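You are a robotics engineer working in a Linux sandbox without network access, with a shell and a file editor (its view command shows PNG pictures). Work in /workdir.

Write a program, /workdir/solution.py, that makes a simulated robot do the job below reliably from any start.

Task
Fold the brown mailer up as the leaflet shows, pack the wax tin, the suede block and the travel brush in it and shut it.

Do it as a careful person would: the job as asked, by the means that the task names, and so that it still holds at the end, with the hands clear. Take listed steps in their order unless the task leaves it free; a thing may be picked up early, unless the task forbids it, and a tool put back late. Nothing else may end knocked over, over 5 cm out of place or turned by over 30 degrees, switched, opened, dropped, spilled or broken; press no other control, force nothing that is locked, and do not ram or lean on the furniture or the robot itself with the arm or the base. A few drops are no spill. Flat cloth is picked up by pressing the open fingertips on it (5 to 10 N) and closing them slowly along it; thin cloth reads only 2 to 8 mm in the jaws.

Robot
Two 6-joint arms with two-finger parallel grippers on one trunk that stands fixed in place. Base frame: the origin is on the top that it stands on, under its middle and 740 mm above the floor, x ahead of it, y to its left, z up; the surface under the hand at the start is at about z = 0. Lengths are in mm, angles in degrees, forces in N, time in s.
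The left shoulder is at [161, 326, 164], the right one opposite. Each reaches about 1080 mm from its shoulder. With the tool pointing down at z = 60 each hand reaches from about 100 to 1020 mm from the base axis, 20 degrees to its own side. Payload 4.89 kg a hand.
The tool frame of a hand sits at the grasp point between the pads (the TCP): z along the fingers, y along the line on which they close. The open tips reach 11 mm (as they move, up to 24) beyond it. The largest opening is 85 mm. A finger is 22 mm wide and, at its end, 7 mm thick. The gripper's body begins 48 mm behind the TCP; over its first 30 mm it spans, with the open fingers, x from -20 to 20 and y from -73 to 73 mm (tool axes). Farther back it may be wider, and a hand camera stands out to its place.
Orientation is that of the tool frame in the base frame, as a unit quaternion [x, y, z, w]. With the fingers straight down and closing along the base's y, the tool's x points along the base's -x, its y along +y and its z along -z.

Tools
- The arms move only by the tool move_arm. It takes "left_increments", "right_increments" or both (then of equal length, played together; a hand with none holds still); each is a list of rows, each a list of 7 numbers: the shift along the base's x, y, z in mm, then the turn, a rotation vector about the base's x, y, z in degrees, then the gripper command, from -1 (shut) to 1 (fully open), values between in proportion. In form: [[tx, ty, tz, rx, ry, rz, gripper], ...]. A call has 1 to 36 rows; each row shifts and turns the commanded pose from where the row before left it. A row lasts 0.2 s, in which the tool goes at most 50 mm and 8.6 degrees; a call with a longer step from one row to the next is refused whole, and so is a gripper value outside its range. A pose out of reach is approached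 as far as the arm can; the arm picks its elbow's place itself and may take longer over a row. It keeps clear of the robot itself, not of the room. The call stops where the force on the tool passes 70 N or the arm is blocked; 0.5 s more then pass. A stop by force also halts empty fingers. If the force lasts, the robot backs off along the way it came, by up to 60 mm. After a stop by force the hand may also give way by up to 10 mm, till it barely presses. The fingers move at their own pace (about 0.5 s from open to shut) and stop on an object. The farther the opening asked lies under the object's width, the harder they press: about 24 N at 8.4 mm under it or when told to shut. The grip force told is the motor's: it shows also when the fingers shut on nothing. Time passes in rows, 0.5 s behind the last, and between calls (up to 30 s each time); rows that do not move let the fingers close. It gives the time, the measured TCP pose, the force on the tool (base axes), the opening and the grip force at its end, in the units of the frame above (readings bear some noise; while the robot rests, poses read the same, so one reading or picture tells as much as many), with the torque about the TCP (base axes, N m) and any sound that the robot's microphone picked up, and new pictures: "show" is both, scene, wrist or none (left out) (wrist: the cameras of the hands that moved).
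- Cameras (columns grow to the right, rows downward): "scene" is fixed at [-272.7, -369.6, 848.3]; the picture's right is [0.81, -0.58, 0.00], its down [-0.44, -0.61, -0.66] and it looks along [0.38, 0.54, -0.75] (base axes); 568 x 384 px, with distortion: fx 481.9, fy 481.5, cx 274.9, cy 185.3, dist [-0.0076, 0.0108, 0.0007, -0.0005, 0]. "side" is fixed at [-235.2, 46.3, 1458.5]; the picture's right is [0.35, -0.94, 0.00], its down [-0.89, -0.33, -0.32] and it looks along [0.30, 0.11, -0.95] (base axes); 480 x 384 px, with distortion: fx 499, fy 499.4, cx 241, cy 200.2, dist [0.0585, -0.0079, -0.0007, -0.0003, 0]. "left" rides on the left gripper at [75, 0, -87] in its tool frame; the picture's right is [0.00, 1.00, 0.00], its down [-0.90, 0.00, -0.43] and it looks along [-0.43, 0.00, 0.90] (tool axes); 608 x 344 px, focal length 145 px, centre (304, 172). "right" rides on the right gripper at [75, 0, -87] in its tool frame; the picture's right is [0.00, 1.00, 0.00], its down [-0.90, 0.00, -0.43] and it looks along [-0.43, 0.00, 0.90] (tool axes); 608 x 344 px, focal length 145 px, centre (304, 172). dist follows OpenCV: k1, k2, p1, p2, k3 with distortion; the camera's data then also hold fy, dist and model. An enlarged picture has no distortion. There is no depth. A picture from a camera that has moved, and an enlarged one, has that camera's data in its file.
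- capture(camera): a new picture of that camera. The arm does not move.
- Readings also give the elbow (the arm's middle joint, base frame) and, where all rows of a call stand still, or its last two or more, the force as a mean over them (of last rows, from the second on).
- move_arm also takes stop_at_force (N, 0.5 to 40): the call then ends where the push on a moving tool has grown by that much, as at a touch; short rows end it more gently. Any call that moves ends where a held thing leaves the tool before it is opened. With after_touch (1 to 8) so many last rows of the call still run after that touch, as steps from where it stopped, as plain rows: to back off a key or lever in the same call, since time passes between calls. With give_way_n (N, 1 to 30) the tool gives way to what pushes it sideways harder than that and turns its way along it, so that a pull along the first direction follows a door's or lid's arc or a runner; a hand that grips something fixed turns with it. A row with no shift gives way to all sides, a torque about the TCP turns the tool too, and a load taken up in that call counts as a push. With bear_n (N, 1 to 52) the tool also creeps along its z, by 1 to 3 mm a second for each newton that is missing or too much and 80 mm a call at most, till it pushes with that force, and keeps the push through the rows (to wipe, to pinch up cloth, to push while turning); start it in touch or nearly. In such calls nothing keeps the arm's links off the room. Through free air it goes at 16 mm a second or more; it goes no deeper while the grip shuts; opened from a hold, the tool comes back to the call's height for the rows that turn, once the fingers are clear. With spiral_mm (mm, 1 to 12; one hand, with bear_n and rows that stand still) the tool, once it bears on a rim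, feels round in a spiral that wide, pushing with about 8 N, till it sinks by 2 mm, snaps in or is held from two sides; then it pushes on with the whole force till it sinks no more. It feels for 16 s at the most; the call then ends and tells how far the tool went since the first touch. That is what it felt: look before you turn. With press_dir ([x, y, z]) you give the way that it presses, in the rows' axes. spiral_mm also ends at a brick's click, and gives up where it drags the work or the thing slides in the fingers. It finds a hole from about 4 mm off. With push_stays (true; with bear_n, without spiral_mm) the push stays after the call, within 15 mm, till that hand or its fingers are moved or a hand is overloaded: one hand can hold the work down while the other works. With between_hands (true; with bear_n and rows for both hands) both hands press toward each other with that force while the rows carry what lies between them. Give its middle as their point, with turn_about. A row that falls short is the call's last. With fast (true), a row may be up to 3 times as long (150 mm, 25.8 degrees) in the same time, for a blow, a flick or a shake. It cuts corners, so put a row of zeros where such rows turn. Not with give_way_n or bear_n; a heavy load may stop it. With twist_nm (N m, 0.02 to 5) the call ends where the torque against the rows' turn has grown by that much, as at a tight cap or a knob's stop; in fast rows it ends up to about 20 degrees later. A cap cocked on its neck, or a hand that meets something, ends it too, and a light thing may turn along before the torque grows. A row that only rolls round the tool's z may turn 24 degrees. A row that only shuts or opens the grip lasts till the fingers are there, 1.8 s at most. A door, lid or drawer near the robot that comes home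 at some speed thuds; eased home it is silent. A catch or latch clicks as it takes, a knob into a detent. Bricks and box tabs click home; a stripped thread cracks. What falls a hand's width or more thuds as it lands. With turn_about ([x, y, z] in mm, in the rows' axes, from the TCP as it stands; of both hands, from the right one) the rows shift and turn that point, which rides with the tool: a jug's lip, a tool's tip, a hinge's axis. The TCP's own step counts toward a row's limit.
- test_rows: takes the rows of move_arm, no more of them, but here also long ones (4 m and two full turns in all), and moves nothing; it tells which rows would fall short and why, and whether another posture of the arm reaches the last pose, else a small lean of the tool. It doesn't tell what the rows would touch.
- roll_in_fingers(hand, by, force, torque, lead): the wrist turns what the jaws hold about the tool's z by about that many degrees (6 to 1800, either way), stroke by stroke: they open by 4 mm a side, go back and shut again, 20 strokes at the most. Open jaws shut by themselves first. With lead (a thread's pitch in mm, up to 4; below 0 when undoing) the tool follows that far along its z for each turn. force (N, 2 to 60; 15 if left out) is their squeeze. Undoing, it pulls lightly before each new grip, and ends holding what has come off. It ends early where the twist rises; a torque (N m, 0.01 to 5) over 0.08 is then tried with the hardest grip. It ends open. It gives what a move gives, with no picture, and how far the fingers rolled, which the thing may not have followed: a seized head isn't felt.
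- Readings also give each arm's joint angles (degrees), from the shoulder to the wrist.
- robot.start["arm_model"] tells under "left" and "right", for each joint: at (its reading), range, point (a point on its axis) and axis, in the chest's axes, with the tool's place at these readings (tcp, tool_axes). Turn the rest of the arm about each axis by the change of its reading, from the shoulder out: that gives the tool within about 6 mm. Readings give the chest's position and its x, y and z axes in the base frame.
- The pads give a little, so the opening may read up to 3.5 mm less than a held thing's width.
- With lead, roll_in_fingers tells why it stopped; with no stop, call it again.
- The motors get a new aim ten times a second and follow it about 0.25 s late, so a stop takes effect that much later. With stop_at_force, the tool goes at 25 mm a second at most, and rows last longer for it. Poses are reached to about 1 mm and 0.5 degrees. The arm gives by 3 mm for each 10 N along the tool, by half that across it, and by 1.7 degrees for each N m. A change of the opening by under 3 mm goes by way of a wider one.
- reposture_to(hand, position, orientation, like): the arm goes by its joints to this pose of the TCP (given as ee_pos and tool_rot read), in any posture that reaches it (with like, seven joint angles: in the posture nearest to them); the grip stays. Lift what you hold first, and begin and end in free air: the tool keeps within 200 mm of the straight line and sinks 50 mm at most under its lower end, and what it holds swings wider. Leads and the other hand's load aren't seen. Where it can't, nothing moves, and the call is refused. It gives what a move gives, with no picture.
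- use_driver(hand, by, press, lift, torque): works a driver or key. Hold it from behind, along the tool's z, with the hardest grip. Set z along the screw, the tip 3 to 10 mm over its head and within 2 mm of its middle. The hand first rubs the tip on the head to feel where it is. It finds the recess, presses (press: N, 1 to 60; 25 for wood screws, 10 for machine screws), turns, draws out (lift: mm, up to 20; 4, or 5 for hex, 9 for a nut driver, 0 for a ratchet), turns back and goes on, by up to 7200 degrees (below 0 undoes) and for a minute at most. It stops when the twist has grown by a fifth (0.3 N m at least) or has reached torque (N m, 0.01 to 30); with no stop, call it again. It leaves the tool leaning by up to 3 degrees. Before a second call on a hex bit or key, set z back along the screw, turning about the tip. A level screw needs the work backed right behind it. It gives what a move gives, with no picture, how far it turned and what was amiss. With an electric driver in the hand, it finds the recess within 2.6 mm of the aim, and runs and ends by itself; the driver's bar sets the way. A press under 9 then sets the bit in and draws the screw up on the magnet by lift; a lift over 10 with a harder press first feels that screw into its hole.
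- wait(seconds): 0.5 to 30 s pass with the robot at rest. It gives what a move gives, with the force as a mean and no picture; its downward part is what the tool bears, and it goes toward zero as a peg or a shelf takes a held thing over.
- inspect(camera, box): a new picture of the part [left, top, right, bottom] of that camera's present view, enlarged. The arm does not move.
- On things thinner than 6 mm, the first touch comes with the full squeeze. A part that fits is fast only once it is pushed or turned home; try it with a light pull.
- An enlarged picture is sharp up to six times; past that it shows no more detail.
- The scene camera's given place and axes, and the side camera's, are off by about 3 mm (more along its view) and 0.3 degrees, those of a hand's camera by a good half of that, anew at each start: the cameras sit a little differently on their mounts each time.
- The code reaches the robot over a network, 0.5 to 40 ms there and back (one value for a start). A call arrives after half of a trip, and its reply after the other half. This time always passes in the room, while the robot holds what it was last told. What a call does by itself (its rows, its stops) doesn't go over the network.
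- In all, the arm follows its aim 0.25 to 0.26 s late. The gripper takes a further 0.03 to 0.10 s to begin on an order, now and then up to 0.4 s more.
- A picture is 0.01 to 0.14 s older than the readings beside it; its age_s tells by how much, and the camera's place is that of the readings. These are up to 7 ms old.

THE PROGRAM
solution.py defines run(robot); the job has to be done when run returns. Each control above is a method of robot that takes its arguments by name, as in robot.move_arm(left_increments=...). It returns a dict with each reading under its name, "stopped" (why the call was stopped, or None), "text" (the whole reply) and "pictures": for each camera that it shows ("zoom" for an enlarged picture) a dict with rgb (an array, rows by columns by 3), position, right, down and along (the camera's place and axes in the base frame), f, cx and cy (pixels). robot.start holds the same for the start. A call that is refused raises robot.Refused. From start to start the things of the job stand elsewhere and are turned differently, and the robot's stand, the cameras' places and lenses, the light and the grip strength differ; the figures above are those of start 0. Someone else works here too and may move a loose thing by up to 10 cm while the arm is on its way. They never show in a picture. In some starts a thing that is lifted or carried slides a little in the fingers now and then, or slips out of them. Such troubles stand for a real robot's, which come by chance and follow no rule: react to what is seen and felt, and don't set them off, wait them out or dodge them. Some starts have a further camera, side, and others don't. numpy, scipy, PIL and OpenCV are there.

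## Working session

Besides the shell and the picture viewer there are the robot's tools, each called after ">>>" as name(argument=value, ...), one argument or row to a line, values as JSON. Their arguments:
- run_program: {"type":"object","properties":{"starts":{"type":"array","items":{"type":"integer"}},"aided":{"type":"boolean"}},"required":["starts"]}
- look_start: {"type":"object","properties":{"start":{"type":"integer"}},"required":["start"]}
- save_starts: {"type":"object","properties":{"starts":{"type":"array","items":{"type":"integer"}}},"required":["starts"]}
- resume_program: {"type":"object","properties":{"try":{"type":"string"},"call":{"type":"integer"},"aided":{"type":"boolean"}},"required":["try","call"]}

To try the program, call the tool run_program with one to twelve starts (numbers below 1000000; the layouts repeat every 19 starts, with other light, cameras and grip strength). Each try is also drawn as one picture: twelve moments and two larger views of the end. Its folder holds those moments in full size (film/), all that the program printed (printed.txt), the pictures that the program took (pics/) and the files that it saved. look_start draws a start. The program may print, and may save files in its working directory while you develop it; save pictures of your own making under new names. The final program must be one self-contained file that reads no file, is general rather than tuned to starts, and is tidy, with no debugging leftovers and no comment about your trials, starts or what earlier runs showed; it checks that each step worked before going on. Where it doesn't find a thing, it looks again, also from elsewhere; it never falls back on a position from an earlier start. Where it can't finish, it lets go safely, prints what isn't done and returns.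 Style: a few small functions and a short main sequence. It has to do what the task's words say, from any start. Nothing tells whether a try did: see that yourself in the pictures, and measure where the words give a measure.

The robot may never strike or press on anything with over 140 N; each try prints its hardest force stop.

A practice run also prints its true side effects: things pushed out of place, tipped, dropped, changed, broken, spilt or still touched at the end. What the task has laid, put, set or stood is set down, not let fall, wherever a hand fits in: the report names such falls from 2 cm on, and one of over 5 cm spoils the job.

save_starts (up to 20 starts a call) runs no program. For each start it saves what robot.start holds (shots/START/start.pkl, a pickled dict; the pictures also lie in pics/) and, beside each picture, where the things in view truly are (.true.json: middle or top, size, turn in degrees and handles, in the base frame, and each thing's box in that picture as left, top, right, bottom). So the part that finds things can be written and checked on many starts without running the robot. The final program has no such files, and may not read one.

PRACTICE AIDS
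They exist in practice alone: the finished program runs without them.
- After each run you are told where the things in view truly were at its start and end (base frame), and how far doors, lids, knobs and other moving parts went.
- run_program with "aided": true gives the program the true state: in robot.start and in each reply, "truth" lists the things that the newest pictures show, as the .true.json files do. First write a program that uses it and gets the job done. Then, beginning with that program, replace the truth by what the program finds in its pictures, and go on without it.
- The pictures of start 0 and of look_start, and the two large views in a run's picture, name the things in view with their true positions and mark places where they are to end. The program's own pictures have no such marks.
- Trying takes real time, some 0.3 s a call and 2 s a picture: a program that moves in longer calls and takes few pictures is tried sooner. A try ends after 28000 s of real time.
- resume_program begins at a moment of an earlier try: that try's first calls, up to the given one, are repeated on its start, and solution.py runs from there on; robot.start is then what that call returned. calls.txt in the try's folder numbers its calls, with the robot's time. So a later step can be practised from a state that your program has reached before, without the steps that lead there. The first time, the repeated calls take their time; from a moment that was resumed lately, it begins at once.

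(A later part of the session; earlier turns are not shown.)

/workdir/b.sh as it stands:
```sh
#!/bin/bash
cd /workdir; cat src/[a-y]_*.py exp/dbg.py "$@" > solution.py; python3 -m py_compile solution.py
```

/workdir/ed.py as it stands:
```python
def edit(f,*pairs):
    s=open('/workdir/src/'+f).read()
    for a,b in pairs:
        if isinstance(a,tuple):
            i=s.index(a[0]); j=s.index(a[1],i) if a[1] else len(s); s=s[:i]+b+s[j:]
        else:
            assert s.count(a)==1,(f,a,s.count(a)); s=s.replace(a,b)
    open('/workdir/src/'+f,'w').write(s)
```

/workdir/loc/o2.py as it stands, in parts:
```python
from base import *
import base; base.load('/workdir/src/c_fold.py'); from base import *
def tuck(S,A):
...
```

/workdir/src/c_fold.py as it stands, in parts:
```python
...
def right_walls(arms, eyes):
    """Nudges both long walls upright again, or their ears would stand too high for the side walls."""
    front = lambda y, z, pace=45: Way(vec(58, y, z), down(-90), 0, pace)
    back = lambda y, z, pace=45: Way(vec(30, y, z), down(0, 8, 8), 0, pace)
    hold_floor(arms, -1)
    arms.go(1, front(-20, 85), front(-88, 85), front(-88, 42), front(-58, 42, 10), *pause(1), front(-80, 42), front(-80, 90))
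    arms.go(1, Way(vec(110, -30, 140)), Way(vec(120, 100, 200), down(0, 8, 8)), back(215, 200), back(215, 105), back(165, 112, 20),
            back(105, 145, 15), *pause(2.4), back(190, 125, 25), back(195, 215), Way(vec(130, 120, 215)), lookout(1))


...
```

```bash
cd /workdir && cat src/b_see.py; cat sm.py; cat lg.sh; ls runs | tail -30
```

```text
def both_halves(*outline):
    return [*outline, *((-x, y) for x, y in outline[::-1])]


def blank_panels():
    """Each panel's parent, a point and the direction of its crease, and its outline on the flat blank."""
    ear = [(83.5, 51.5), (125, 51.5), (128.5, 55), (128.5, 93), (103, 107.5), (83.5, 109)]
    wing = [(77.5, 112.5), (90, 116), (100, 121), (110, 128), (120, 138), (131.5, 152), (131.5, 181.5), (77.5, 200)]
    corner = [vec(52, 239.5) + 22 * unit(a) for a in range(0, 91, 15)]
    notch = [vec(0, -110) + 10.5 * unit(a) for a in (0, 30, 60)]
    panels = {"floor": (None, (0, 0), (1, 0), both_halves((85.8, -48.7), (85.8, 48.7))),
              "front": ("floor", (0, -48.7), (-1, 0), both_halves((83.5, -48.7), (83.5, -110), *notch, (0, -99.5))),
              "back": ("floor", (0, 48.7), (1, 0), both_halves((83.5, 48.7), (83.5, 110.4))),
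              "lid": ("back", (0, 110.4), (1, 0), both_halves((77.5, 110.4), (77.5, 205.3))),
              "tuck": ("lid", (0, 205.3), (1, 0), both_halves((74, 205.3), *corner))}
    for hand, side in HANDS.items():
        for name, parent, outline in (("front ear", "front", np.multiply(ear, (1, -1))), ("back ear", "back", ear), ("wing", "lid", wing),
                                      ("wall", "floor", [(85.8, -49), (147.8, -49), (147.8, 49), (85.8, 49)]),
                                      ("rim", f"{side} wall", [(147.8, -47), (152.3, -47), (152.3, 47), (147.8, 47)]),
                                      ("inner", f"{side} rim", [(152.3, -46.5), (213.3, -43.3), (213.3, 43.3), (152.3, 46.5)])):
            panels[f"{side} {name}"] = (parent, (hand * outline[0][0], 0), (0, -hand), np.multiply(outline, (hand, 1)))
    return panels


PANELS = blank_panels()
CREASES = list(PANELS)[1:]


def edge_pairs(outline):
    """Points every few millimetres round an outline, each followed by one a little farther on."""
    points = []
    for a, b in zip(np.array(outline), np.roll(outline, -1, 0)):
        count = int(np.linalg.norm(b - a) / 6)
        points += [a + (b - a) * (k + 0.5 + step) / count for k in range(count) for step in (0, 0.1)]
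    return points


CORNERS = [np.array([(*p, 0, 1) for p in panel[3]]) for panel in PANELS.values()]
EDGES = [np.array([(*p, 0, 1) for p in edge_pairs(panel[3])]) for panel in PANELS.values()]


def folded(shape, points):
    """Each panel's points in the base frame, for a shape that gives x, y, yaw and the creases' angles."""
    frames = {}
    for name, (parent, point, axis, _) in PANELS.items():
        frame = np.eye(4)
        if parent:
            frame[:3, :3] = cv2.Rodrigues(np.radians(shape[name]) * vec(*axis, 0))[0]
            frame[:3, 3] = vec(*point, 0) - frame[:3, :2] @ point
        else:
            frame[:3, :3], frame[:3, 3] = cv2.Rodrigues(np.radians([0, 0, shape["yaw"]]))[0], (shape["x"], shape["y"], CARD / 2)
        frames[name] = frames.get(parent, np.eye(4)) @ frame
    return [p @ frame[:3].T for p, frame in zip(points, frames.values())]


def flat(x, y, yaw):
    return {"x": x, "y": y, "yaw": yaw, **dict.fromkeys(CREASES, 0.0)}


def camera_axes(picture):
    return np.array([picture["right"], picture["down"], picture["along"]])


def in_view(picture, points):
    return (points - picture["position"]) @ camera_axes(picture).T


def pixels(picture, seen):
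    return seen[..., :2] / np.maximum(seen[..., 2:], 1) * picture["f"] + (picture["cx"] - 0.5, picture["cy"] - 0.5)


def sample(image, where):
    return cv2.remap(image, where.astype(np.float32), None, cv2.INTER_LINEAR, borderValue=0)


def ramp(values, low, high):
    return np.clip((values - low) / (high - low), 0, 1).astype(np.float32)


# Edges of the open gripper in its own camera's view, in the tool frame: two ends, and a step toward the background.
GRIPPER_EDGES = (((-10.4, 42.6, 5), (-10.4, 42.6, -25), (0, -0.9, 0)), ((11.6, 43.6, 8.1), (11.6, 48, 8.1), (0, 0, 0.9)),
                 ((12.6, 8, -49.4), (12.6, 12, -49.4), (0, 0, 0.45)))


def mount_error(picture, place, turn):
    """How far a hand's camera sits off its given place, along its own axes, from where it sees the dark gripper."""
    errors = np.mgrid[-4:4:25j, -4:4:25j, -7:7:43j].reshape(3, -1).T
    green, contrast = cv2.GaussianBlur(picture["rgb"][..., 1].astype(np.float32), (0, 0), 0.8), 0
    for side in (-1, 1):
        points = np.vstack([(np.linspace(a, b, 5) + np.multiply(step, side)) * (1, y, 1) for a, b, step in GRIPPER_EDGES for y in (-1, 1)])
        contrast += side * sample(green, pixels(picture, in_view(picture, place + turn.apply(points)) - errors[:, None])).sum(axis=1)
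    return errors[np.argmax(contrast - (errors ** 2).sum(axis=1))]


TABLE_TINT = (-18, 17)


def tints(picture):
    """How warm, how yellow and how bright each pixel is. The first two are ratios of the channels, which shade hardly changes."""
    r, g, b = 100 * np.log(cv2.GaussianBlur(picture["rgb"].astype(np.float32), (0, 0), 0.8) + 8).transpose(2, 0, 1)
    return np.dstack([r - g, g - b, g])


def colour_cast(picture):
    """How far a camera's tints are off, judged by the green table top between the arms."""
    top = sample(tints(picture), pixels(picture, in_view(picture, np.mgrid[0:260:5, -340:340:5, :1][..., 0].T)))
    return np.float32([*np.median(top[(top[..., 0] < -4) & (top[..., 2] > 410)], axis=0)[:2] - TABLE_TINT, 0])


def tinted(picture, cast):
    """Adds colour maps to a picture."""
    warm, yellow, g = (tints(picture) - cast).transpose(2, 0, 1)
    brown = np.clip((yellow + 0.5 * warm - 24) / 12, -1, 1)
    card = brown * np.where(brown > 0, ramp(yellow, 14, 24), np.maximum(ramp(-warm, 2, 8) * ramp(g, 350, 390), ramp(g, 460, 485)))
    green = -warm * ramp(yellow + 0.4 * warm, -2, 4) * ramp(g, 385, 400)
    table = ramp(green / np.median(np.append(green[green > 6], 20)), 0.3, 0.5)
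    return {**picture, "card": card, "table": table, "thing": 1 - table, "red": ramp(warm - yellow, 8, 35),
            "blue": ramp(-yellow, 15, 40), "orange": ramp(warm + yellow + (g + warm - 480) / 5, 35, 95), "light": (g + warm) / 100}


def silhouette(picture, outlines):
    mask = np.zeros(picture["rgb"].shape[:2], np.uint8)
    for outline in outlines:
        seen, kept = in_view(picture, outline), []
        for a, b in zip(seen, np.roll(seen, -1, 0)):
            kept += [a] * int(a[2] > 8) + [a + (b - a) * (8 - a[2]) / (b[2] - a[2] + 1e-9)] * int((a[2] > 8) != (b[2] > 8))
        if kept:
            cv2.fillPoly(mask, [np.int32(8 * pixels(picture, np.array(kept)))], 1, shift=3)
    return mask


def agreement(shape, pictures):
    """Card pixels under a shape speak for it. Others speak more strongly against it, as other things are brown too."""
    outlines = folded(shape, CORNERS)
    covered = np.concatenate([p["card"][silhouette(p, outlines) > 0] for p in pictures])
    return float(np.minimum(covered, 3 * covered).sum())


def edge_errors(picture, shape, points, reach):
    """How many mm the card's outline lies off the model's, at the points where that shows; and how each change moves them."""
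    seen, mask = in_view(picture, points), silhouette(picture, folded(shape, CORNERS))
    place, scale = pixels(picture, seen[:, ::2]), seen[0, ::2, 2] / picture["f"]
    normal = (pixels(picture, seen[0, 1::2]) - place[0]) @ [[0, 1], [-1, 0]]
    normal /= np.linalg.norm(normal, axis=1, keepdims=True) + 1e-9
    inside = sample(mask, place[0, :, None] + normal[:, None] * vec(-2.5, 2.5)[:, None]).astype(int) @ (1, -1)
    normal *= inside[:, None]
    steps = np.arange(-reach - 4, reach + 5)
    profile = sample(picture["card"], place[0, :, None] + normal[:, None] * steps[:, None])
    smooth = cv2.blur(profile, (3, 1))
    clear = np.minimum(smooth[:, 1:-7], -smooth[:, 7:-1])
    best = np.argmax(clear - 0.3 * (steps[4:-4] / reach) ** 2, axis=1)
    window = np.take_along_axis(profile, best[:, None] + np.arange(9), axis=1)
    offset = best - reach - 4.5 + ramp(window, -0.3, 0.3).sum(axis=1)
    good = (clear.max(axis=1) > 0.4) & (seen[0, ::2, 2] > 25)
    moves = np.einsum("pni,ni->np", place[1:] - place[0], normal)
    return (offset * scale - CARD / 2)[good], (moves * scale[:, None])[good]


def fitted(guess, doubts, pictures):
    """The shape near the guess whose outline best meets the pictures; doubts tells what may be off, and how far."""
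    shape, spread = dict(guess), vec(*doubts.values())
    for reach, near in ((30, 12), (20, 8), (14, 5), (10, 3), (8, 2), (6, 1.5), (6, 1.5)):
        points = np.array([np.vstack(folded(s, EDGES)) for s in (shape, *({**shape, k: shape[k] + 0.1} for k in doubts))])
        errors, moves = map(np.concatenate, zip(*(edge_errors(p, shape, points, reach) for p in pictures)))
        moves, strayed, step = 10 * moves, vec(*(shape[k] - guess[k] for k in doubts)), np.zeros(len(doubts))
        for _ in range(4):
            weighted = moves.T / (1 + ((errors - moves @ step) / near) ** 2) ** 2 / (2 * near) ** 2
            step = np.linalg.solve(weighted @ moves + np.diag(spread ** -2), weighted @ errors - strayed / spread ** 2)
        shape.update({k: shape[k] + change for k, change in zip(doubts, step)})
    return shape, errors


def bent_onto(shape, before, angles, pictures):
    """Bends creases that were to get these angles till the shape covers the card best; the angles have the benefit of the doubt."""
    def score(shape):
        sunk = -np.vstack(folded(shape, CORNERS))[:, 2].min()
        overbent = sum(max(0, shape[k] - max(0, before[k], angles[k]) - 8) for k in angles)
        return agreement(shape, pictures) - 3 * sum(abs(shape[k] - angles[k]) for k in angles) - 100 * (max(0, sunk - 5) + overbent)

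    def bent(shape, crease, by, undone):
        return {**shape, crease: shape[crease] + by, **{k: shape[k] - by * undone for k in angles if PANELS[k][0] == crease}}

    starts = [{k: before[k] + part * (angles[k] - before[k]) for k in angles} for part in np.linspace(1, 0, 5)]
    shape = max(({**shape, **start} for start in (*starts, dict.fromkeys(angles, 0))), key=score)
    for k, angle in angles.items():
        shape = max(({**shape, k: value} for value in {shape[k], *np.linspace(before[k], angle, 5), 0, angle / 3, -angle / 2}), key=score)
    for step in (16, 8, 8, 4):
        for k in angles:
            carries = any(PANELS[other][0] == k for other in angles)
            shape = max([shape, *(bent(shape, k, by, undone) for by in (-step, step) for undone in {0, carries})], key=score)
    return shape


def shifted_onto(shape, pictures):
    """Slides and turns a shape till it covers the card in the pictures best."""
    for step in (40, 40, 25, 25, 15, 15, 8, 8, 4):
        for key, size in (("x", step), ("y", step), ("yaw", step / 4)):
            shape = max(({**shape, key: shape[key] + way * size} for way in (0, -1, 1)), key=lambda s: agreement(s, pictures))
    return shape
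import sys,re,glob
# compact summary: sequence of steps with counts, troubles
for a in sys.argv[1:]:
  for d in sorted(glob.glob('/workdir/runs/'+a)):
    out=[];last=None
    for l in open(d+'/log.txt'):
        l=re.sub(r':\d+<','<',l)
        t=l.split()[0]
        if ' SEE fold<' in l or ' SEE fold_side' in l:
            b=re.findall(r'(\w+)=(-?\d+)(?:\((-?\d+)\))?',l); out.append(f"{t}:"+','.join(f"{k}{v}"+(f"({w})" if w and abs(int(v)-int(w))>4 else '') for k,v,w in b[:2 if b[0][0] in('front','Rfe','Lfe','back') else 1]))
        elif ' FAILED' in l: out.append(f"{t}:FAIL[{l.split('FAILED')[1].strip()[:90]}]")
        elif 'left the tool' in l: out.append(f'{t}:SLIP')
        elif 'catch_edge' in l and last!='c': out.append('c')
        elif 'press_tabs' in l and last!='t': out.append('TABS')
        elif ' SEARCH' in l and 'survey' not in l: out.append(f'{t}:SEARCH')
        elif 'CRASH' in l: out.append('CRASH')
        last='c' if 'catch_edge' in l or (last=='c' and 'bear<' in l) else 't' if 'press_tabs' in l else None
    print(d.split('/')[-1],' '.join(out))
#!/bin/bash
# lg.sh RUN [grep pattern] [width]
cat /workdir/runs/$1*/log.txt | sed -E 's/ ~hardest press.*//; s/:[0-9]+</</; s/ [0-9.]+s / /; s/ \(the readings.*//; s/; the commanded pose.*//; s/: the force on the tool changed by as much as was asked/ touch/; s/STOP stopped in/STOP/' | grep -E "${2:-^[0-9]+ [A-Z]|STOP|~}" | cut -c1-${3:-170}
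047_start264
047_start283
048_start207
048_start226
048_start245
048_start264
048_start283
048_start302
049_start207
049_start226
049_start245
049_start264
049_start283
050_start177
050_start178
050_start179
050_start180
050_start181
050_start182
050_start183
050_start184
050_start185
050_start186
050_start187
050_start188
051_start321
051_start340
052_start321
052_start340
052_start359
```

```bash
cd /workdir && PYTHONPATH=. python3 - <<'E'
from ed import edit
edit('c_fold.py',("front(-20, 85), front(-88, 85), front(-88, 42), front(-58, 42, 10),","front(-20, 85), front(-106, 85), front(-106, 34), front(-84, 42, 15), front(-58, 42, 10),"))
E
grep -n "front(-106" src/c_fold.py; ./b.sh; cp -r src src_053
```

```text
304:    arms.go(1, front(-20, 85), front(-106, 85), front(-106, 34), front(-84, 42, 15), front(-58, 42, 10), *pause(1), front(-80, 42), front(-80, 90))
```

>>> run_program(
  starts=[400,401,402,403,404,405,406,407,408,409,410,411],
  aided=true,
)

```text
start 400: the program ran to its end; ended at 606 s after 304 calls; force stops 0; side effects: none; picture: runs/053_start400/film.png
truly, at the start (base frame, mm): brown mailer middle [132.0, 63.0, 1.0], turned -86.0 degrees; wax tin middle [81.0, -286.0, 9.0], turned -180.0 degrees; brown mailer inside top [136.0, 63.0, 2.0], turned -86.0 degrees; suede block middle [24.0, 269.0, 8.0], turned 140.0 degrees; travel brush middle [289.0, -278.0, 11.0], turned 122.0 degrees; mailer leaflet middle [493.0, 354.0, 133.0], turned -77.0 degrees; brown mailer tuck flap middle [365.0, 80.0, 1.0], turned to -0.0 degrees (shut 90.0, open 0.0); brown mailer left lid wing middle [283.0, 175.0, 1.0], turned to 0.0 degrees (shut 90.0, open 0.0); brown mailer lid middle [290.0, 74.0, 1.0], turned to -0.0 degrees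 (shut 90.0, open 0.0); brown mailer right lid wing middle [297.0, -26.0, 1.0], turned to 0.0 degrees (shut 90.0, open 0.0); brown mailer left back ear middle [202.0, 173.0, 1.0], turned to 0.0 degrees (shut 90.0, open 0.0); brown mailer back wall middle [211.0, 69.0, 1.0], turned to -0.0 degrees (shut 90.0, open 0.0)
truly, at the end (base frame, mm): brown mailer middle [251.0, -22.0, 1.0], turned -92.0 degrees; brown mailer inside top [255.0, -22.0, 2.0], turned -92.0 degrees; travel brush middle [258.0, 10.0, 13.0], turned -1.0 degrees; brown mailer left wall top middle [254.0, 62.0, 63.0], turned to 85.5 degrees (shut 90.0, open 0.0); brown mailer right wall top middle [248.0, -106.0, 63.0], turned to 84.6 degrees (shut 90.0, open 0.0); brown mailer left back ear middle [281.0, 61.0, 30.0], turned to 89.4 degrees (shut 90.0, open 0.0); brown mailer left lid wing middle [255.0, 54.0, 38.0], turned to 93.0 degrees (shut 90.0, open 0.0); brown mailer right back ear middle [276.0, -107.0, 30.0], turned to 89.4 degrees (shut 90.0, open 0.0); brown mailer left outer wall middle [254.0, 64.0, 32.0], turned to 89.6 degrees (shut 90.0, open 0.0); brown mailer left inner wall middle [254.0, 59.0, 33.0], turned to 93.9 degrees (shut 90.0, open 0.0); brown mailer right lid wing middle [250.0, -99.0, 38.0], turned to 92.5 degrees (shut 90.0, open 0.0); brown mailer right outer wall middle [248.0, -108.0, 32.0], turned to 89.6 degrees (shut 90.0, open 0.0); brown mailer right inner wall middle [248.0, -103.0, 33.0], turned to 94.7 degrees (shut 90.0, open 0.0); brown mailer left front ear middle [226.0, 62.0, 31.0], turned to 89.4 degrees (shut 90.0, open 0.0); brown mailer right front ear middle [220.0, -105.0, 31.0], turned to 89.4 degrees (shut 90.0, open 0.0); brown mailer lid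 middle [252.0, -22.0, 61.0], turned to 92.3 degrees (shut 90.0, open 0.0)
truly, parts that move: brown mailer tuck flap turns from 90 (shut) to 0 (open) degrees: -0 at the start, -0 to 108.5 on the way, 87.1 at the end; brown mailer left lid wing turns from 90 (shut) to 0 (open) degrees: 0 at the start, 0 to 172 on the way, 93 at the end; brown mailer lid turns from 90 (shut) to 0 (open) degrees: -0 at the start, -77.3 to 92.3 on the way, 92.3 at the end; brown mailer right lid wing turns from 90 (shut) to 0 (open) degrees: 0 at the start, 0 to 172 on the way, 92.5 at the end; brown mailer left back ear turns from 90 (shut) to 0 (open) degrees: 0 at the start, -32.7 to 148.7 on the way, 89.4 at the end; brown mailer back wall turns from 90 (shut) to 0 (open) degrees: -0 at the start, -0.1 to 151.4 on the way, 89.8 at the end; brown mailer right back ear turns from 90 (shut) to 0 (open) degrees: 0 at the start, -32.7 to 151 on the way, 89.4 at the end; brown mailer right inner wall turns from 90 (shut) to 0 (open) degrees: -0 at the start, -0.1 to 125.7 on the way, 94.7 at the end
The mailer is folded, packed and shut.

start 401: the program ran to its end; ended at 431 s after 247 calls; force stops 0; side effects: none; picture: runs/053_start401/film.png
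truly, at the start (base frame, mm): brown mailer middle [178.0, -49.0, 1.0], turned -85.0 degrees; wax tin middle [40.0, -263.0, 9.0], turned -80.0 degrees; brown mailer inside top [182.0, -48.0, 2.0], turned -85.0 degrees; suede block middle [199.0, 252.0, 8.0], turned -19.0 degrees; travel brush middle [308.0, -275.0, 11.0], turned 135.0 degrees; brown mailer tuck flap middle [410.0, -28.0, 1.0], turned to -0.0 degrees (shut 90.0, open 0.0); brown mailer lid middle [336.0, -35.0, 1.0], turned to -0.0 degrees (shut 90.0, open 0.0); brown mailer left lid wing middle [327.0, 65.0, 1.0], turned to 0.0 degrees (shut 90.0, open 0.0); brown mailer right lid wing middle [345.0, -135.0, 1.0], turned to 0.0 degrees (shut 90.0, open 0.0)
truly, at the end (base frame, mm): brown mailer middle [253.0, -11.0, 1.0], turned -87.0 degrees; wax tin middle [40.0, -263.0, 9.0], turned -80.0 degrees; brown mailer inside top [257.0, -11.0, 2.0], turned -87.0 degrees; suede block middle [239.0, 282.0, 8.0], turned 45.0 degrees; travel brush middle [341.0, -297.0, 11.0], turned -90.0 degrees; brown mailer right lid wing middle [363.0, -106.0, 88.0], turned to 0.3 degrees (shut 90.0, open 0.0); brown mailer left lid wing middle [352.0, 95.0, 88.0], turned to 0.2 degrees (shut 90.0, open 0.0); brown mailer right inner wall middle [259.0, -112.0, 66.0], turned to 74.7 degrees (shut 90.0, open 0.0); brown mailer right wall top middle [261.0, -138.0, 50.0], turned to 29.6 degrees (shut 90.0, open 0.0); brown mailer tuck flap middle [404.0, -3.0, 141.0], turned to 39.4 degrees (shut 90.0, open 0.0); brown mailer right back ear middle [294.0, -94.0, 35.0], turned to 87.2 degrees (shut 90.0, open 0.0); brown mailer lid middle [357.0, -5.0, 88.0], turned to -40.3 degrees (shut 90.0, open 0.0); brown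 mailer left back ear middle [284.0, 74.0, 35.0], turned to 89.9 degrees (shut 90.0, open 0.0); brown mailer right outer wall middle [259.0, -117.0, 25.0], turned to 48.9 degrees (shut 90.0, open 0.0); brown mailer right front ear middle [229.0, -96.0, 31.0], turned to 89.8 degrees (shut 90.0, open 0.0); brown mailer left front ear middle [220.0, 70.0, 31.0], turned to 90.0 degrees (shut 90.0, open 0.0)
truly, parts that move: brown mailer tuck flap turns from 90 (shut) to 0 (open) degrees: -0 at the start, -0 to 60.6 on the way, 39.4 at the end; brown mailer lid turns from 90 (shut) to 0 (open) degrees: -0 at the start, -72.6 to 4.5 on the way, -40.3 at the end; brown mailer left lid wing turns from 90 (shut) to 0 (open) degrees: 0 at the start, 0 to 0.3 on the way, 0.2 at the end; brown mailer right lid wing turns from 90 (shut) to 0 (open) degrees: 0 at the start, 0 to 0.4 on the way, 0.3 at the end; brown mailer right back ear turns from 90 (shut) to 0 (open) degrees: 0 at the start, -24 to 149 on the way, 87.2 at the end; brown mailer left back ear turns from 90 (shut) to 0 (open) degrees: 0 at the start, -24 to 148.1 on the way, 89.9 at the end; brown mailer right outer wall turns from 90 (shut) to 0 (open) degrees: -0 at the start, -0 to 90.4 on the way, 48.9 at the end; brown mailer right wall top turns from 90 (shut) to 0 (open) degrees: -0 at the start, -0 to 56.5 on the way, 29.6 at the end
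Not finished: the right wall crease stands at 46 instead of 90 degrees

start 402: the program ran to its end; ended at 605 s after 306 calls; force stops 0; side effects: none; picture: runs/053_start402/film.png
truly, at the start (base frame, mm): brown mailer middle [203.0, 14.0, 1.0], turned -86.0 degrees; wax tin middle [69.0, -250.0, 9.0], turned -54.0 degrees; brown mailer inside top [207.0, 14.0, 2.0], turned -86.0 degrees; suede block middle [81.0, 182.0, 8.0], turned 167.0 degrees; travel brush middle [217.0, -138.0, 13.0], turned 168.0 degrees; brown mailer tuck flap middle [436.0, 30.0, 1.0], turned to -0.0 degrees (shut 90.0, open 0.0); brown mailer left lid wing middle [354.0, 125.0, 1.0], turned to 0.0 degrees (shut 90.0, open 0.0); brown mailer lid middle [361.0, 24.0, 1.0], turned to -0.0 degrees (shut 90.0, open 0.0); mailer leaflet middle [514.0, 441.0, 133.0], turned -81.0 degrees; brown mailer right lid wing middle [368.0, -76.0, 1.0], turned to 0.0 degrees (shut 90.0, open 0.0); brown mailer left back ear middle [274.0, 123.0, 1.0], turned to 0.0 degrees (shut 90.0, open 0.0); brown mailer back wall middle [283.0, 19.0, 1.0], turned to -0.0 degrees (shut 90.0, open 0.0)
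truly, at the end (base frame, mm): brown mailer middle [247.0, -22.0, 1.0], turned -89.0 degrees; wax tin middle [235.0, -48.0, 11.0], turned 109.0 degrees; brown mailer inside top [251.0, -22.0, 2.0], turned -89.0 degrees; suede block middle [277.0, -39.0, 10.0], turned -89.0 degrees; travel brush middle [251.0, 10.0, 13.0], turned 0.0 degrees; brown mailer left wall top middle [245.0, 62.0, 63.0], turned to 85.9 degrees (shut 90.0, open 0.0); brown mailer right wall top middle [249.0, -106.0, 63.0], turned to 84.9 degrees (shut 90.0, open 0.0); brown mailer left back ear middle [273.0, 62.0, 30.0], turned to 89.4 degrees (shut 90.0, open 0.0); brown mailer right back ear middle [276.0, -105.0, 30.0], turned to 89.4 degrees (shut 90.0, open 0.0); brown mailer left lid wing middle [247.0, 55.0, 39.0], turned to 92.7 degrees (shut 90.0, open 0.0); brown mailer right lid wing middle [250.0, -99.0, 39.0], turned to 91.9 degrees (shut 90.0, open 0.0); brown mailer left outer wall middle [245.0, 64.0, 32.0], turned to 89.6 degrees (shut 90.0, open 0.0); brown mailer left inner wall middle [245.0, 59.0, 33.0], turned to 93.4 degrees (shut 90.0, open 0.0); brown mailer right outer wall middle [249.0, -108.0, 32.0], turned to 89.6 degrees (shut 90.0, open 0.0); brown mailer right inner wall middle [249.0, -103.0, 33.0], turned to 94.4 degrees (shut 90.0, open 0.0); brown mailer left front ear middle [217.0, 61.0, 31.0], turned to 89.4 degrees (shut 90.0, open 0.0)
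truly, parts that move: brown mailer tuck flap turns from 90 (shut) to 0 (open) degrees: -0 at the start, -0 to 110.3 on the way, 88.3 at the end; brown mailer left lid wing turns from 90 (shut) to 0 (open) degrees: 0 at the start, 0 to 172 on the way, 92.7 at the end; brown mailer lid turns from 90 (shut) to 0 (open) degrees: -0 at the start, -75.7 to 91.3 on the way, 91.1 at the end; brown mailer right lid wing turns from 90 (shut) to 0 (open) degrees: 0 at the start, 0 to 172 on the way, 91.9 at the end; brown mailer left back ear turns from 90 (shut) to 0 (open) degrees: 0 at the start, -27.7 to 148.4 on the way, 89.4 at the end; brown mailer back wall turns from 90 (shut) to 0 (open) degrees: -0 at the start, -0.1 to 149.2 on the way, 89.8 at the end; brown mailer right back ear turns from 90 (shut) to 0 (open) degrees: 0 at the start, -27.7 to 147.6 on the way, 89.4 at the end; brown mailer right inner wall turns from 90 (shut) to 0 (open) degrees: 0 at the start, -0.6 to 124.8 on the way, 94.4 at the end
The mailer is folded, packed and shut.

start 403: the program ran to its end; ended at 647 s after 328 calls; force stops 0; side effects: none; picture: runs/053_start403/film.png
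truly, at the start (base frame, mm): brown mailer middle [142.0, 94.0, 1.0], turned -98.0 degrees; wax tin middle [285.0, -159.0, 9.0], turned -108.0 degrees; brown mailer inside top [146.0, 93.0, 2.0], turned -98.0 degrees; suede block middle [294.0, 257.0, 8.0], turned -54.0 degrees; travel brush middle [129.0, -193.0, 11.0], turned 142.0 degrees; mailer leaflet middle [487.0, 505.0, 133.0], turned -84.0 degrees; brown mailer tuck flap middle [373.0, 61.0, 1.0], turned to -0.0 degrees (shut 90.0, open 0.0); brown mailer right lid wing middle [285.0, -28.0, 1.0], turned to 0.0 degrees (shut 90.0, open 0.0); brown mailer lid middle [299.0, 72.0, 1.0], turned to -0.0 degrees (shut 90.0, open 0.0); brown mailer right back ear middle [205.0, -21.0, 1.0], turned to 0.0 degrees (shut 90.0, open 0.0)
truly, at the end (base frame, mm): brown mailer middle [249.0, -15.0, 1.0], turned -88.0 degrees; wax tin middle [236.0, -42.0, 11.0], turned 161.0 degrees; brown mailer inside top [253.0, -14.0, 2.0], turned -88.0 degrees; suede block middle [276.0, -27.0, 10.0], turned 92.0 degrees; brown mailer left wall top middle [246.0, 69.0, 63.0], turned to 84.8 degrees (shut 90.0, open 0.0); brown mailer right wall top middle [252.0, -98.0, 63.0], turned to 81.2 degrees (shut 90.0, open 0.0); brown mailer left back ear middle [273.0, 70.0, 31.0], turned to 89.4 degrees (shut 90.0, open 0.0); brown mailer left lid wing middle [248.0, 62.0, 38.0], turned to 92.5 degrees (shut 90.0, open 0.0); brown mailer right lid wing middle [255.0, -91.0, 38.0], turned to 92.8 degrees (shut 90.0, open 0.0); brown mailer left outer wall middle [245.0, 71.0, 32.0], turned to 89.6 degrees (shut 90.0, open 0.0); brown mailer right outer wall middle [252.0, -101.0, 32.0], turned to 89.6 degrees (shut 90.0,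 open 0.0); brown mailer left inner wall middle [246.0, 66.0, 33.0], turned to 94.6 degrees (shut 90.0, open 0.0); brown mailer right inner wall middle [252.0, -95.0, 34.0], turned to 98.1 degrees (shut 90.0, open 0.0); brown mailer left front ear middle [217.0, 68.0, 31.0], turned to 89.4 degrees (shut 90.0, open 0.0); brown mailer right front ear middle [224.0, -99.0, 31.0], turned to 89.4 degrees (shut 90.0, open 0.0); brown mailer lid middle [251.0, -15.0, 61.0], turned to 93.2 degrees (shut 90.0, open 0.0)
truly, parts that move: brown mailer tuck flap turns from 90 (shut) to 0 (open) degrees: -0 at the start, -0 to 111.2 on the way, 86.2 at the end; brown mailer right lid wing turns from 90 (shut) to 0 (open) degrees: 0 at the start, 0 to 172 on the way, 92.8 at the end; brown mailer lid turns from 90 (shut) to 0 (open) degrees: -0 at the start, -75.3 to 93.3 on the way, 93.2 at the end; brown mailer right back ear turns from 90 (shut) to 0 (open) degrees: 0 at the start, -25.6 to 152.1 on the way, 89.4 at the end; brown mailer left lid wing turns from 90 (shut) to 0 (open) degrees: 0 at the start, 0 to 172 on the way, 92.5 at the end; brown mailer left back ear turns from 90 (shut) to 0 (open) degrees: 0 at the start, -25.6 to 148.8 on the way, 89.4 at the end; brown mailer back wall turns from 90 (shut) to 0 (open) degrees: -0 at the start, -0.1 to 148.5 on the way, 89.3 at the end; brown mailer left outer wall turns from 90 (shut) to 0 (open) degrees: -0 at the start, -0 to 90.4 on the way, 89.6 at the end
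The mailer is folded, packed and shut.

start 404: the program ran to its end; ended at 623 s after 318 calls; force stops 1, the hardest at 70 N; side effects: none; picture: runs/053_start404/film.png
truly, at the start (base frame, mm): brown mailer middle [108.0, 169.0, 1.0], turned -99.0 degrees; wax tin middle [139.0, -119.0, 9.0], turned 87.0 degrees; brown mailer inside top [112.0, 168.0, 2.0], turned -99.0 degrees; suede block middle [280.0, 325.0, 8.0], turned 92.0 degrees; travel brush middle [302.0, -36.0, 11.0], turned -74.0 degrees; mailer leaflet middle [477.0, 597.0, 133.0], turned -73.0 degrees; brown mailer tuck flap middle [338.0, 131.0, 1.0], turned to -0.0 degrees (shut 90.0, open 0.0); brown mailer right lid wing middle [248.0, 44.0, 1.0], turned to 0.0 degrees (shut 90.0, open 0.0); brown mailer lid middle [264.0, 143.0, 1.0], turned to -0.0 degrees (shut 90.0, open 0.0); brown mailer left inner wall middle [138.0, 349.0, 1.0], turned to -0.0 degrees (shut 90.0, open 0.0); brown mailer left lid wing middle [281.0, 242.0, 1.0], turned to 0.0 degrees (shut 90.0, open 0.0); brown mailer left wall top middle [132.0, 317.0, 1.0], turned to -0.0 degrees (shut 90.0, open 0.0); brown mailer right back ear middle [168.0, 53.0, 1.0], turned to 0.0 degrees (shut 90.0, open 0.0); brown mailer left back ear middle [202.0, 259.0, 1.0], turned to 0.0 degrees (shut 90.0, open 0.0); brown mailer back wall middle [187.0, 156.0, 1.0], turned to -0.0 degrees (shut 90.0, open 0.0); brown mailer left outer wall middle [127.0, 284.0, 1.0], turned to -0.0 degrees (shut 90.0, open 0.0)
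truly, at the end (base frame, mm): brown mailer middle [253.0, -12.0, 1.0], turned -83.0 degrees; wax tin middle [243.0, -36.0, 11.0], turned 3.0 degrees; brown mailer inside top [257.0, -11.0, 2.0], turned -83.0 degrees; suede block middle [287.0, -26.0, 10.0], turned 97.0 degrees; travel brush middle [251.0, 18.0, 13.0], turned -173.0 degrees; brown mailer left wall top middle [242.0, 71.0, 63.0], turned to 87.2 degrees (shut 90.0, open 0.0); brown mailer right wall top middle [263.0, -95.0, 63.0], turned to 87.2 degrees (shut 90.0, open 0.0); brown mailer left back ear middle [269.0, 75.0, 30.0], turned to 89.4 degrees (shut 90.0, open 0.0); brown mailer right back ear middle [290.0, -91.0, 30.0], turned to 89.4 degrees (shut 90.0, open 0.0); brown mailer left lid wing middle [244.0, 64.0, 38.0], turned to 92.4 degrees (shut 90.0, open 0.0); brown mailer right lid wing middle [263.0, -88.0, 38.0], turned to 92.4 degrees (shut 90.0, open 0.0); brown mailer left outer wall middle [242.0, 74.0, 32.0], turned to 89.6 degrees (shut 90.0, open 0.0); brown mailer right outer wall middle [264.0, -97.0, 32.0], turned to 89.6 degrees (shut 90.0, open 0.0); brown mailer left inner wall middle [243.0, 68.0, 33.0], turned to 92.1 degrees (shut 90.0, open 0.0); brown mailer right inner wall middle [263.0, -92.0, 33.0], turned to 92.2 degrees (shut 90.0, open 0.0); brown mailer left front ear middle [214.0, 68.0, 31.0], turned to 89.4 degrees (shut 90.0, open 0.0)
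truly, parts that move: brown mailer tuck flap turns from 90 (shut) to 0 (open) degrees: -0 at the start, -0 to 111.2 on the way, 88.3 at the end; brown mailer right lid wing turns from 90 (shut) to 0 (open) degrees: 0 at the start, 0 to 172 on the way, 92.4 at the end; brown mailer lid turns from 90 (shut) to 0 (open) degrees: -0 at the start, -76.5 to 91.3 on the way, 91.3 at the end; brown mailer left inner wall turns from 90 (shut) to 0 (open) degrees: -0 at the start, -0 to 125.3 on the way, 92.1 at the end; brown mailer left lid wing turns from 90 (shut) to 0 (open) degrees: 0 at the start, 0 to 172 on the way, 92.4 at the end; brown mailer left wall top turns from 90 (shut) to 0 (open) degrees: -0 at the start, -0 to 89.8 on the way, 87.2 at the end; brown mailer right back ear turns from 90 (shut) to 0 (open) degrees: 0 at the start, -27.7 to 148.9 on the way, 89.4 at the end; brown mailer left back ear turns from 90 (shut) to 0 (open) degrees: 0 at the start, -27.7 to 148.5 on the way, 89.4 at the end
The mailer is folded, packed and shut.

start 405: the program ran to its end; ended at 599 s after 306 calls; force stops 0; side effects: none; picture: runs/053_start405/film.png
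truly, at the start (base frame, mm): brown mailer middle [163.0, -5.0, 1.0], turned -83.0 degrees; wax tin middle [376.0, -194.0, 9.0], turned -117.0 degrees; brown mailer inside top [167.0, -5.0, 2.0], turned -83.0 degrees; suede block middle [61.0, 273.0, 8.0], turned -143.0 degrees; travel brush middle [38.0, -258.0, 11.0], turned -72.0 degrees; brown mailer tuck flap middle [395.0, 24.0, 1.0], turned to -0.0 degrees (shut 90.0, open 0.0); brown mailer left lid wing middle [308.0, 114.0, 1.0], turned to 0.0 degrees (shut 90.0, open 0.0); mailer leaflet middle [452.0, 511.0, 133.0], turned -88.0 degrees; brown mailer lid middle [320.0, 14.0, 1.0], turned to -0.0 degrees (shut 90.0, open 0.0)
truly, at the end (base frame, mm): brown mailer middle [248.0, -19.0, 1.0], turned -88.0 degrees; wax tin middle [235.0, -46.0, 11.0], turned 155.0 degrees; suede block middle [278.0, -36.0, 10.0], turned 93.0 degrees; travel brush middle [254.0, 12.0, 13.0], turned -179.0 degrees; brown mailer left wall top middle [245.0, 65.0, 63.0], turned to 86.3 degrees (shut 90.0, open 0.0); brown mailer right wall top middle [251.0, -103.0, 63.0], turned to 84.3 degrees (shut 90.0, open 0.0); brown mailer left back ear middle [273.0, 66.0, 30.0], turned to 89.4 degrees (shut 90.0, open 0.0); brown mailer left lid wing middle [247.0, 58.0, 38.0], turned to 92.6 degrees (shut 90.0, open 0.0); brown mailer right lid wing middle [253.0, -95.0, 38.0], turned to 93.2 degrees (shut 90.0, open 0.0); brown mailer left outer wall middle [245.0, 67.0, 32.0], turned to 89.6 degrees (shut 90.0, open 0.0); brown mailer left inner wall middle [246.0, 62.0, 33.0], turned to 93.1 degrees (shut 90.0, open 0.0); brown mailer right outer wall middle [251.0, -105.0, 32.0], turned to 89.6 degrees (shut 90.0, open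 0.0); brown mailer right inner wall middle [251.0, -100.0, 33.0], turned to 95.0 degrees (shut 90.0, open 0.0); brown mailer right front ear middle [223.0, -103.0, 31.0], turned to 89.4 degrees (shut 90.0, open 0.0); brown mailer lid middle [250.0, -19.0, 61.0], turned to 92.5 degrees (shut 90.0, open 0.0); brown mailer back wall middle [297.0, -17.0, 32.0], turned to 89.9 degrees (shut 90.0, open 0.0)
truly, parts that move: brown mailer tuck flap turns from 90 (shut) to 0 (open) degrees: -0 at the start, -0 to 112.1 on the way, 86.9 at the end; brown mailer left lid wing turns from 90 (shut) to 0 (open) degrees: 0 at the start, 0 to 172 on the way, 92.6 at the end; brown mailer lid turns from 90 (shut) to 0 (open) degrees: -0 at the start, -75.7 to 92.6 on the way, 92.5 at the end; brown mailer right back ear turns from 90 (shut) to 0 (open) degrees: 0 at the start, -27.7 to 147.6 on the way, 89.4 at the end; brown mailer left back ear turns from 90 (shut) to 0 (open) degrees: 0 at the start, -27.7 to 145.6 on the way, 89.4 at the end; brown mailer right lid wing turns from 90 (shut) to 0 (open) degrees: 0 at the start, 0 to 172 on the way, 93.2 at the end; brown mailer right wall top turns from 90 (shut) to 0 (open) degrees: -0 at the start, -0 to 88.1 on the way, 84.3 at the end; brown mailer right inner wall turns from 90 (shut) to 0 (open) degrees: -0 at the start, -0 to 125.3 on the way, 95 at the end
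The mailer is folded, packed and shut.

start 406: the program ran to its end; ended at 619 s after 306 calls; force stops 0; side effects: none; picture: runs/053_start406/film.png
truly, at the start (base frame, mm): brown mailer middle [145.0, 49.0, 1.0], turned -99.0 degrees; wax tin middle [158.0, -215.0, 9.0], turned 175.0 degrees; brown mailer inside top [149.0, 48.0, 2.0], turned -99.0 degrees; suede block middle [83.0, 279.0, 8.0], turned 0.0 degrees; travel brush middle [4.0, -167.0, 11.0], turned 9.0 degrees; mailer leaflet middle [499.0, 378.0, 133.0], turned -103.0 degrees; brown mailer left lid wing middle [318.0, 123.0, 1.0], turned to 0.0 degrees (shut 90.0, open 0.0); brown mailer tuck flap middle [375.0, 12.0, 1.0], turned to -0.0 degrees (shut 90.0, open 0.0); brown mailer right lid wing middle [286.0, -75.0, 1.0], turned to 0.0 degrees (shut 90.0, open 0.0); brown mailer left back ear middle [239.0, 140.0, 1.0], turned to 0.0 degrees (shut 90.0, open 0.0); brown mailer lid middle [301.0, 24.0, 1.0], turned to -0.0 degrees (shut 90.0, open 0.0)
truly, at the end (base frame, mm): brown mailer middle [243.0, -32.0, 1.0], turned -88.0 degrees; wax tin middle [233.0, -56.0, 11.0], turned -96.0 degrees; suede block middle [275.0, -45.0, 10.0], turned -87.0 degrees; travel brush middle [241.0, -2.0, 13.0], turned 3.0 degrees; brown mailer right wall top middle [246.0, -116.0, 63.0], turned to 84.8 degrees (shut 90.0, open 0.0); brown mailer left wall top middle [240.0, 52.0, 63.0], turned to 85.3 degrees (shut 90.0, open 0.0); brown mailer left back ear middle [268.0, 52.0, 31.0], turned to 89.4 degrees (shut 90.0, open 0.0); brown mailer right lid wing middle [248.0, -109.0, 39.0], turned to 92.4 degrees (shut 90.0, open 0.0); brown mailer left lid wing middle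 [242.0, 44.0, 39.0], turned to 92.8 degrees (shut 90.0, open 0.0); brown mailer right outer wall middle [246.0, -118.0, 32.0], turned to 89.6 degrees (shut 90.0, open 0.0); brown mailer left outer wall middle [240.0, 54.0, 32.0], turned to 89.6 degrees (shut 90.0, open 0.0); brown mailer right inner wall middle [246.0, -113.0, 33.0], turned to 94.5 degrees (shut 90.0, open 0.0); brown mailer left inner wall middle [240.0, 49.0, 33.0], turned to 94.0 degrees (shut 90.0, open 0.0); brown mailer right front ear middle [218.0, -117.0, 31.0], turned to 89.4 degrees (shut 90.0, open 0.0); brown mailer lid middle [245.0, -32.0, 62.0], turned to 92.4 degrees (shut 90.0, open 0.0); brown mailer back wall middle [292.0, -30.0, 32.0], turned to 88.8 degrees (shut 90.0, open 0.0)
truly, parts that move: brown mailer left lid wing turns from 90 (shut) to 0 (open) degrees: 0 at the start, 0 to 172 on the way, 92.8 at the end; brown mailer tuck flap turns from 90 (shut) to 0 (open) degrees: -0 at the start, -0 to 108.4 on the way, 87 at the end; brown mailer right lid wing turns from 90 (shut) to 0 (open) degrees: 0 at the start, 0 to 172 on the way, 92.4 at the end; brown mailer left back ear turns from 90 (shut) to 0 (open) degrees: 0 at the start, -26.2 to 145.6 on the way, 89.4 at the end; brown mailer lid turns from 90 (shut) to 0 (open) degrees: -0 at the start, -72 to 92.4 on the way, 92.4 at the end; brown mailer left outer wall turns from 90 (shut) to 0 (open) degrees: -0 at the start, -0.1 to 90.4 on the way, 89.6 at the end; brown mailer right back ear turns from 90 (shut) to 0 (open) degrees: 0 at the start, -26.2 to 151.9 on the way, 89.4 at the end; brown mailer left wall top turns from 90 (shut) to 0 (open) degrees: -0 at the start, -0.4 to 88.3 on the way, 85.3 at the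 end
The mailer is folded, packed and shut.

start 407: the program ran to its end; ended at 600 s after 298 calls; force stops 0; side effects: none; picture: runs/053_start407/film.png
truly, at the start (base frame, mm): brown mailer middle [98.0, -184.0, 1.0], turned -65.0 degrees; wax tin middle [194.0, -340.0, 11.0], turned -7.0 degrees; brown mailer inside top [101.0, -182.0, 2.0], turned -65.0 degrees; suede block middle [241.0, 96.0, 8.0], turned 160.0 degrees; travel brush middle [357.0, -335.0, 11.0], turned 175.0 degrees; brown mailer tuck flap middle [310.0, -87.0, 1.0], turned to -0.0 degrees (shut 90.0, open 0.0); brown mailer lid middle [241.0, -118.0, 1.0], turned to -0.0 degrees (shut 90.0, open 0.0); brown mailer left lid wing middle [200.0, -26.0, 1.0], turned to 0.0 degrees (shut 90.0, open 0.0); brown mailer right lid wing middle [284.0, -209.0, 1.0], turned to 0.0 degrees (shut 90.0, open 0.0); mailer leaflet middle [521.0, 217.0, 133.0], turned -77.0 degrees; brown mailer back wall middle [170.0, -151.0, 1.0], turned to 0.0 degrees (shut 90.0, open 0.0); brown mailer left back ear middle [125.0, -56.0, 1.0], turned to 0.0 degrees (shut 90.0, open 0.0); brown mailer right back ear middle [212.0, -246.0, 1.0], turned to 0.0 degrees (shut 90.0, open 0.0)
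truly, at the end (base frame, mm): brown mailer middle [235.0, -17.0, 1.0], turned -85.0 degrees; brown mailer inside top [239.0, -16.0, 2.0], turned -85.0 degrees; suede block middle [265.0, -28.0, 10.0], turned 93.0 degrees; travel brush middle [236.0, 16.0, 13.0], turned -176.0 degrees; brown mailer left wall top middle [228.0, 67.0, 63.0], turned to 85.1 degrees (shut 90.0, open 0.0); brown mailer right wall top middle [241.0, -100.0, 63.0], turned to 82.7 degrees (shut 90.0, open 0.0); brown mailer left back ear middle [256.0, 69.0, 31.0], turned to 89.4 degrees (shut 90.0, open 0.0); brown mailer right back ear middle [270.0, -98.0, 31.0], turned to 89.4 degrees (shut 90.0, open 0.0); brown mailer left lid wing middle [232.0, 60.0, 39.0], turned to 92.9 degrees (shut 90.0, open 0.0); brown mailer right lid wing middle [244.0, -93.0, 39.0], turned to 92.4 degrees (shut 90.0, open 0.0); brown mailer left outer wall middle [228.0, 69.0, 32.0], turned to 89.6 degrees (shut 90.0, open 0.0); brown mailer left inner wall middle [228.0, 64.0, 33.0], turned to 94.2 degrees (shut 90.0, open 0.0); brown mailer right outer wall middle [242.0, -102.0, 32.0], turned to 89.6 degrees (shut 90.0, open 0.0); brown mailer right inner wall middle [241.0, -97.0, 33.0], turned to 96.6 degrees (shut 90.0, open 0.0); brown mailer left front ear middle [200.0, 64.0, 31.0], turned to 89.4 degrees (shut 90.0, open 0.0); brown mailer right front ear middle [213.0, -102.0, 31.0], turned to 89.4 degrees (shut 90.0, open 0.0)
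truly, parts that move: brown mailer tuck flap turns from 90 (shut) to 0 (open) degrees: -0 at the start, -0 to 109.4 on the way, 86 at the end; brown mailer lid turns from 90 (shut) to 0 (open) degrees: -0 at the start, -77.4 to 94 on the way, 93.3 at the end; brown mailer left lid wing turns from 90 (shut) to 0 (open) degrees: 0 at the start, 0 to 172 on the way, 92.9 at the end; brown mailer right lid wing turns from 90 (shut) to 0 (open) degrees: 0 at the start, 0 to 172 on the way, 92.4 at the end; brown mailer back wall turns from 90 (shut) to 0 (open) degrees: 0 at the start, -0.1 to 150.3 on the way, 88.4 at the end; brown mailer left back ear turns from 90 (shut) to 0 (open) degrees: 0 at the start, -27.7 to 148.2 on the way, 89.4 at the end; brown mailer right back ear turns from 90 (shut) to 0 (open) degrees: 0 at the start, -27.7 to 145.8 on the way, 89.4 at the end; brown mailer right outer wall turns from 90 (shut) to 0 (open) degrees: -0 at the start, -0 to 90.4 on the way, 89.6 at the end
The mailer is folded, packed and shut.

start 408: the program ran to its end; ended at 669 s after 353 calls; force stops 1, the hardest at 70 N; side effects: none; picture: runs/053_start408/film.png
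truly, at the start (base frame, mm): brown mailer middle [154.0, -21.0, 1.0], turned -60.0 degrees; wax tin middle [171.0, -174.0, 11.0], turned 70.0 degrees; brown mailer inside top [157.0, -19.0, 2.0], turned -60.0 degrees; suede block middle [160.0, 335.0, 8.0], turned -14.0 degrees; travel brush middle [172.0, -293.0, 11.0], turned 63.0 degrees; brown mailer tuck flap middle [355.0, 97.0, 1.0], turned to -0.0 degrees (shut 90.0, open 0.0); mailer leaflet middle [487.0, 422.0, 133.0], turned -104.0 degrees; brown mailer right lid wing middle [341.0, -27.0, 1.0], turned to 0.0 degrees (shut 90.0, open 0.0); brown mailer lid middle [290.0, 59.0, 1.0], turned to -0.0 degrees (shut 90.0, open 0.0); brown mailer left lid wing middle [239.0, 146.0, 1.0], turned to 0.0 degrees (shut 90.0, open 0.0)
truly, at the end (base frame, mm): brown mailer middle [245.0, -22.0, 1.0], turned -93.0 degrees; wax tin middle [231.0, -37.0, 11.0], turned 153.0 degrees; brown mailer inside top [249.0, -22.0, 2.0], turned -93.0 degrees; suede block middle [279.0, -37.0, 10.0], turned 87.0 degrees; brown mailer right wall top middle [241.0, -105.0, 63.0], turned to 83.7 degrees (shut 90.0, open 0.0); brown mailer left wall top middle [250.0, 62.0, 63.0], turned to 84.9 degrees (shut 90.0, open 0.0); brown mailer right back ear middle [268.0, -106.0, 30.0], turned to 89.4 degrees (shut 90.0, open 0.0); brown mailer left back ear middle [277.0, 61.0, 30.0], turned to 89.4 degrees (shut 90.0, open 0.0); brown mailer right lid wing middle [242.0, -98.0, 39.0], turned to 92.9 degrees (shut 90.0, open 0.0); brown mailer left lid wing middle [250.0, 55.0, 39.0], turned to 92.4 degrees (shut 90.0, open 0.0); brown mailer right outer wall middle [241.0, -108.0, 32.0], turned to 89.6 degrees (shut 90.0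, open 0.0); brown mailer right inner wall middle [241.0, -102.0, 33.0], turned to 95.6 degrees (shut 90.0, open 0.0); brown mailer left outer wall middle [250.0, 64.0, 32.0], turned to 89.6 degrees (shut 90.0, open 0.0); brown mailer left inner wall middle [250.0, 59.0, 33.0], turned to 94.4 degrees (shut 90.0, open 0.0); brown mailer right front ear middle [214.0, -104.0, 30.0], turned to 89.4 degrees (shut 90.0, open 0.0); brown mailer lid middle [246.0, -22.0, 62.0], turned to 90.5 degrees (shut 90.0, open 0.0)
truly, parts that move: brown mailer tuck flap turns from 90 (shut) to 0 (open) degrees: -0 at the start, -0 to 113.1 on the way, 89.1 at the end; brown mailer right lid wing turns from 90 (shut) to 0 (open) degrees: 0 at the start, 0 to 172 on the way, 92.9 at the end; brown mailer lid turns from 90 (shut) to 0 (open) degrees: -0 at the start, -71.8 to 90.6 on the way, 90.5 at the end; brown mailer left lid wing turns from 90 (shut) to 0 (open) degrees: 0 at the start, 0 to 172 on the way, 92.4 at the end; brown mailer right inner wall turns from 90 (shut) to 0 (open) degrees: 0 at the start, 0 to 125.1 on the way, 95.6 at the end; brown mailer right wall top turns from 90 (shut) to 0 (open) degrees: 0 at the start, -0.1 to 88.2 on the way, 83.7 at the end; brown mailer right outer wall turns from 90 (shut) to 0 (open) degrees: -0 at the start, -0.1 to 90.4 on the way, 89.6 at the end; brown mailer right back ear turns from 90 (shut) to 0 (open) degrees: 0 at the start, -24.3 to 146.7 on the way, 89.4 at the end
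The mailer is folded, packed and shut.

start 409: the program ran to its end; ended at 601 s after 311 calls; force stops 0; side effects: none; picture: runs/053_start409/film.png
truly, at the start (base frame, mm): brown mailer middle [200.0, 42.0, 1.0], turned -90.0 degrees; wax tin middle [120.0, -162.0, 9.0], turned -101.0 degrees; brown mailer inside top [204.0, 42.0, 2.0], turned -90.0 degrees; suede block middle [181.0, 374.0, 8.0], turned 127.0 degrees; travel brush middle [28.0, -180.0, 11.0], turned -127.0 degrees; mailer leaflet middle [475.0, 472.0, 133.0], turned -90.0 degrees; brown mailer tuck flap middle [433.0, 42.0, 1.0], turned to -0.0 degrees (shut 90.0, open 0.0); brown mailer right lid wing middle [358.0, -58.0, 1.0], turned to 0.0 degrees (shut 90.0, open 0.0); brown mailer left lid wing middle [358.0, 143.0, 1.0], turned to 0.0 degrees (shut 90.0, open 0.0); brown mailer lid middle [358.0, 42.0, 1.0], turned to -0.0 degrees (shut 90.0, open 0.0); brown mailer right back ear middle [277.0, -62.0, 1.0], turned to 0.0 degrees (shut 90.0, open 0.0); brown mailer left back ear middle [278.0, 147.0, 1.0], turned to 0.0 degrees (shut 90.0, open 0.0); brown mailer back wall middle [279.0, 42.0, 1.0], turned to -0.0 degrees (shut 90.0, open 0.0); brown mailer left inner wall middle [200.0, 225.0, 1.0], turned to -0.0 degrees (shut 90.0, open 0.0); brown mailer left wall top middle [200.0, 193.0, 1.0], turned to -0.0 degrees (shut 90.0, open 0.0); brown mailer left outer wall middle [200.0, 159.0, 1.0], turned to -0.0 degrees (shut 90.0, open 0.0)
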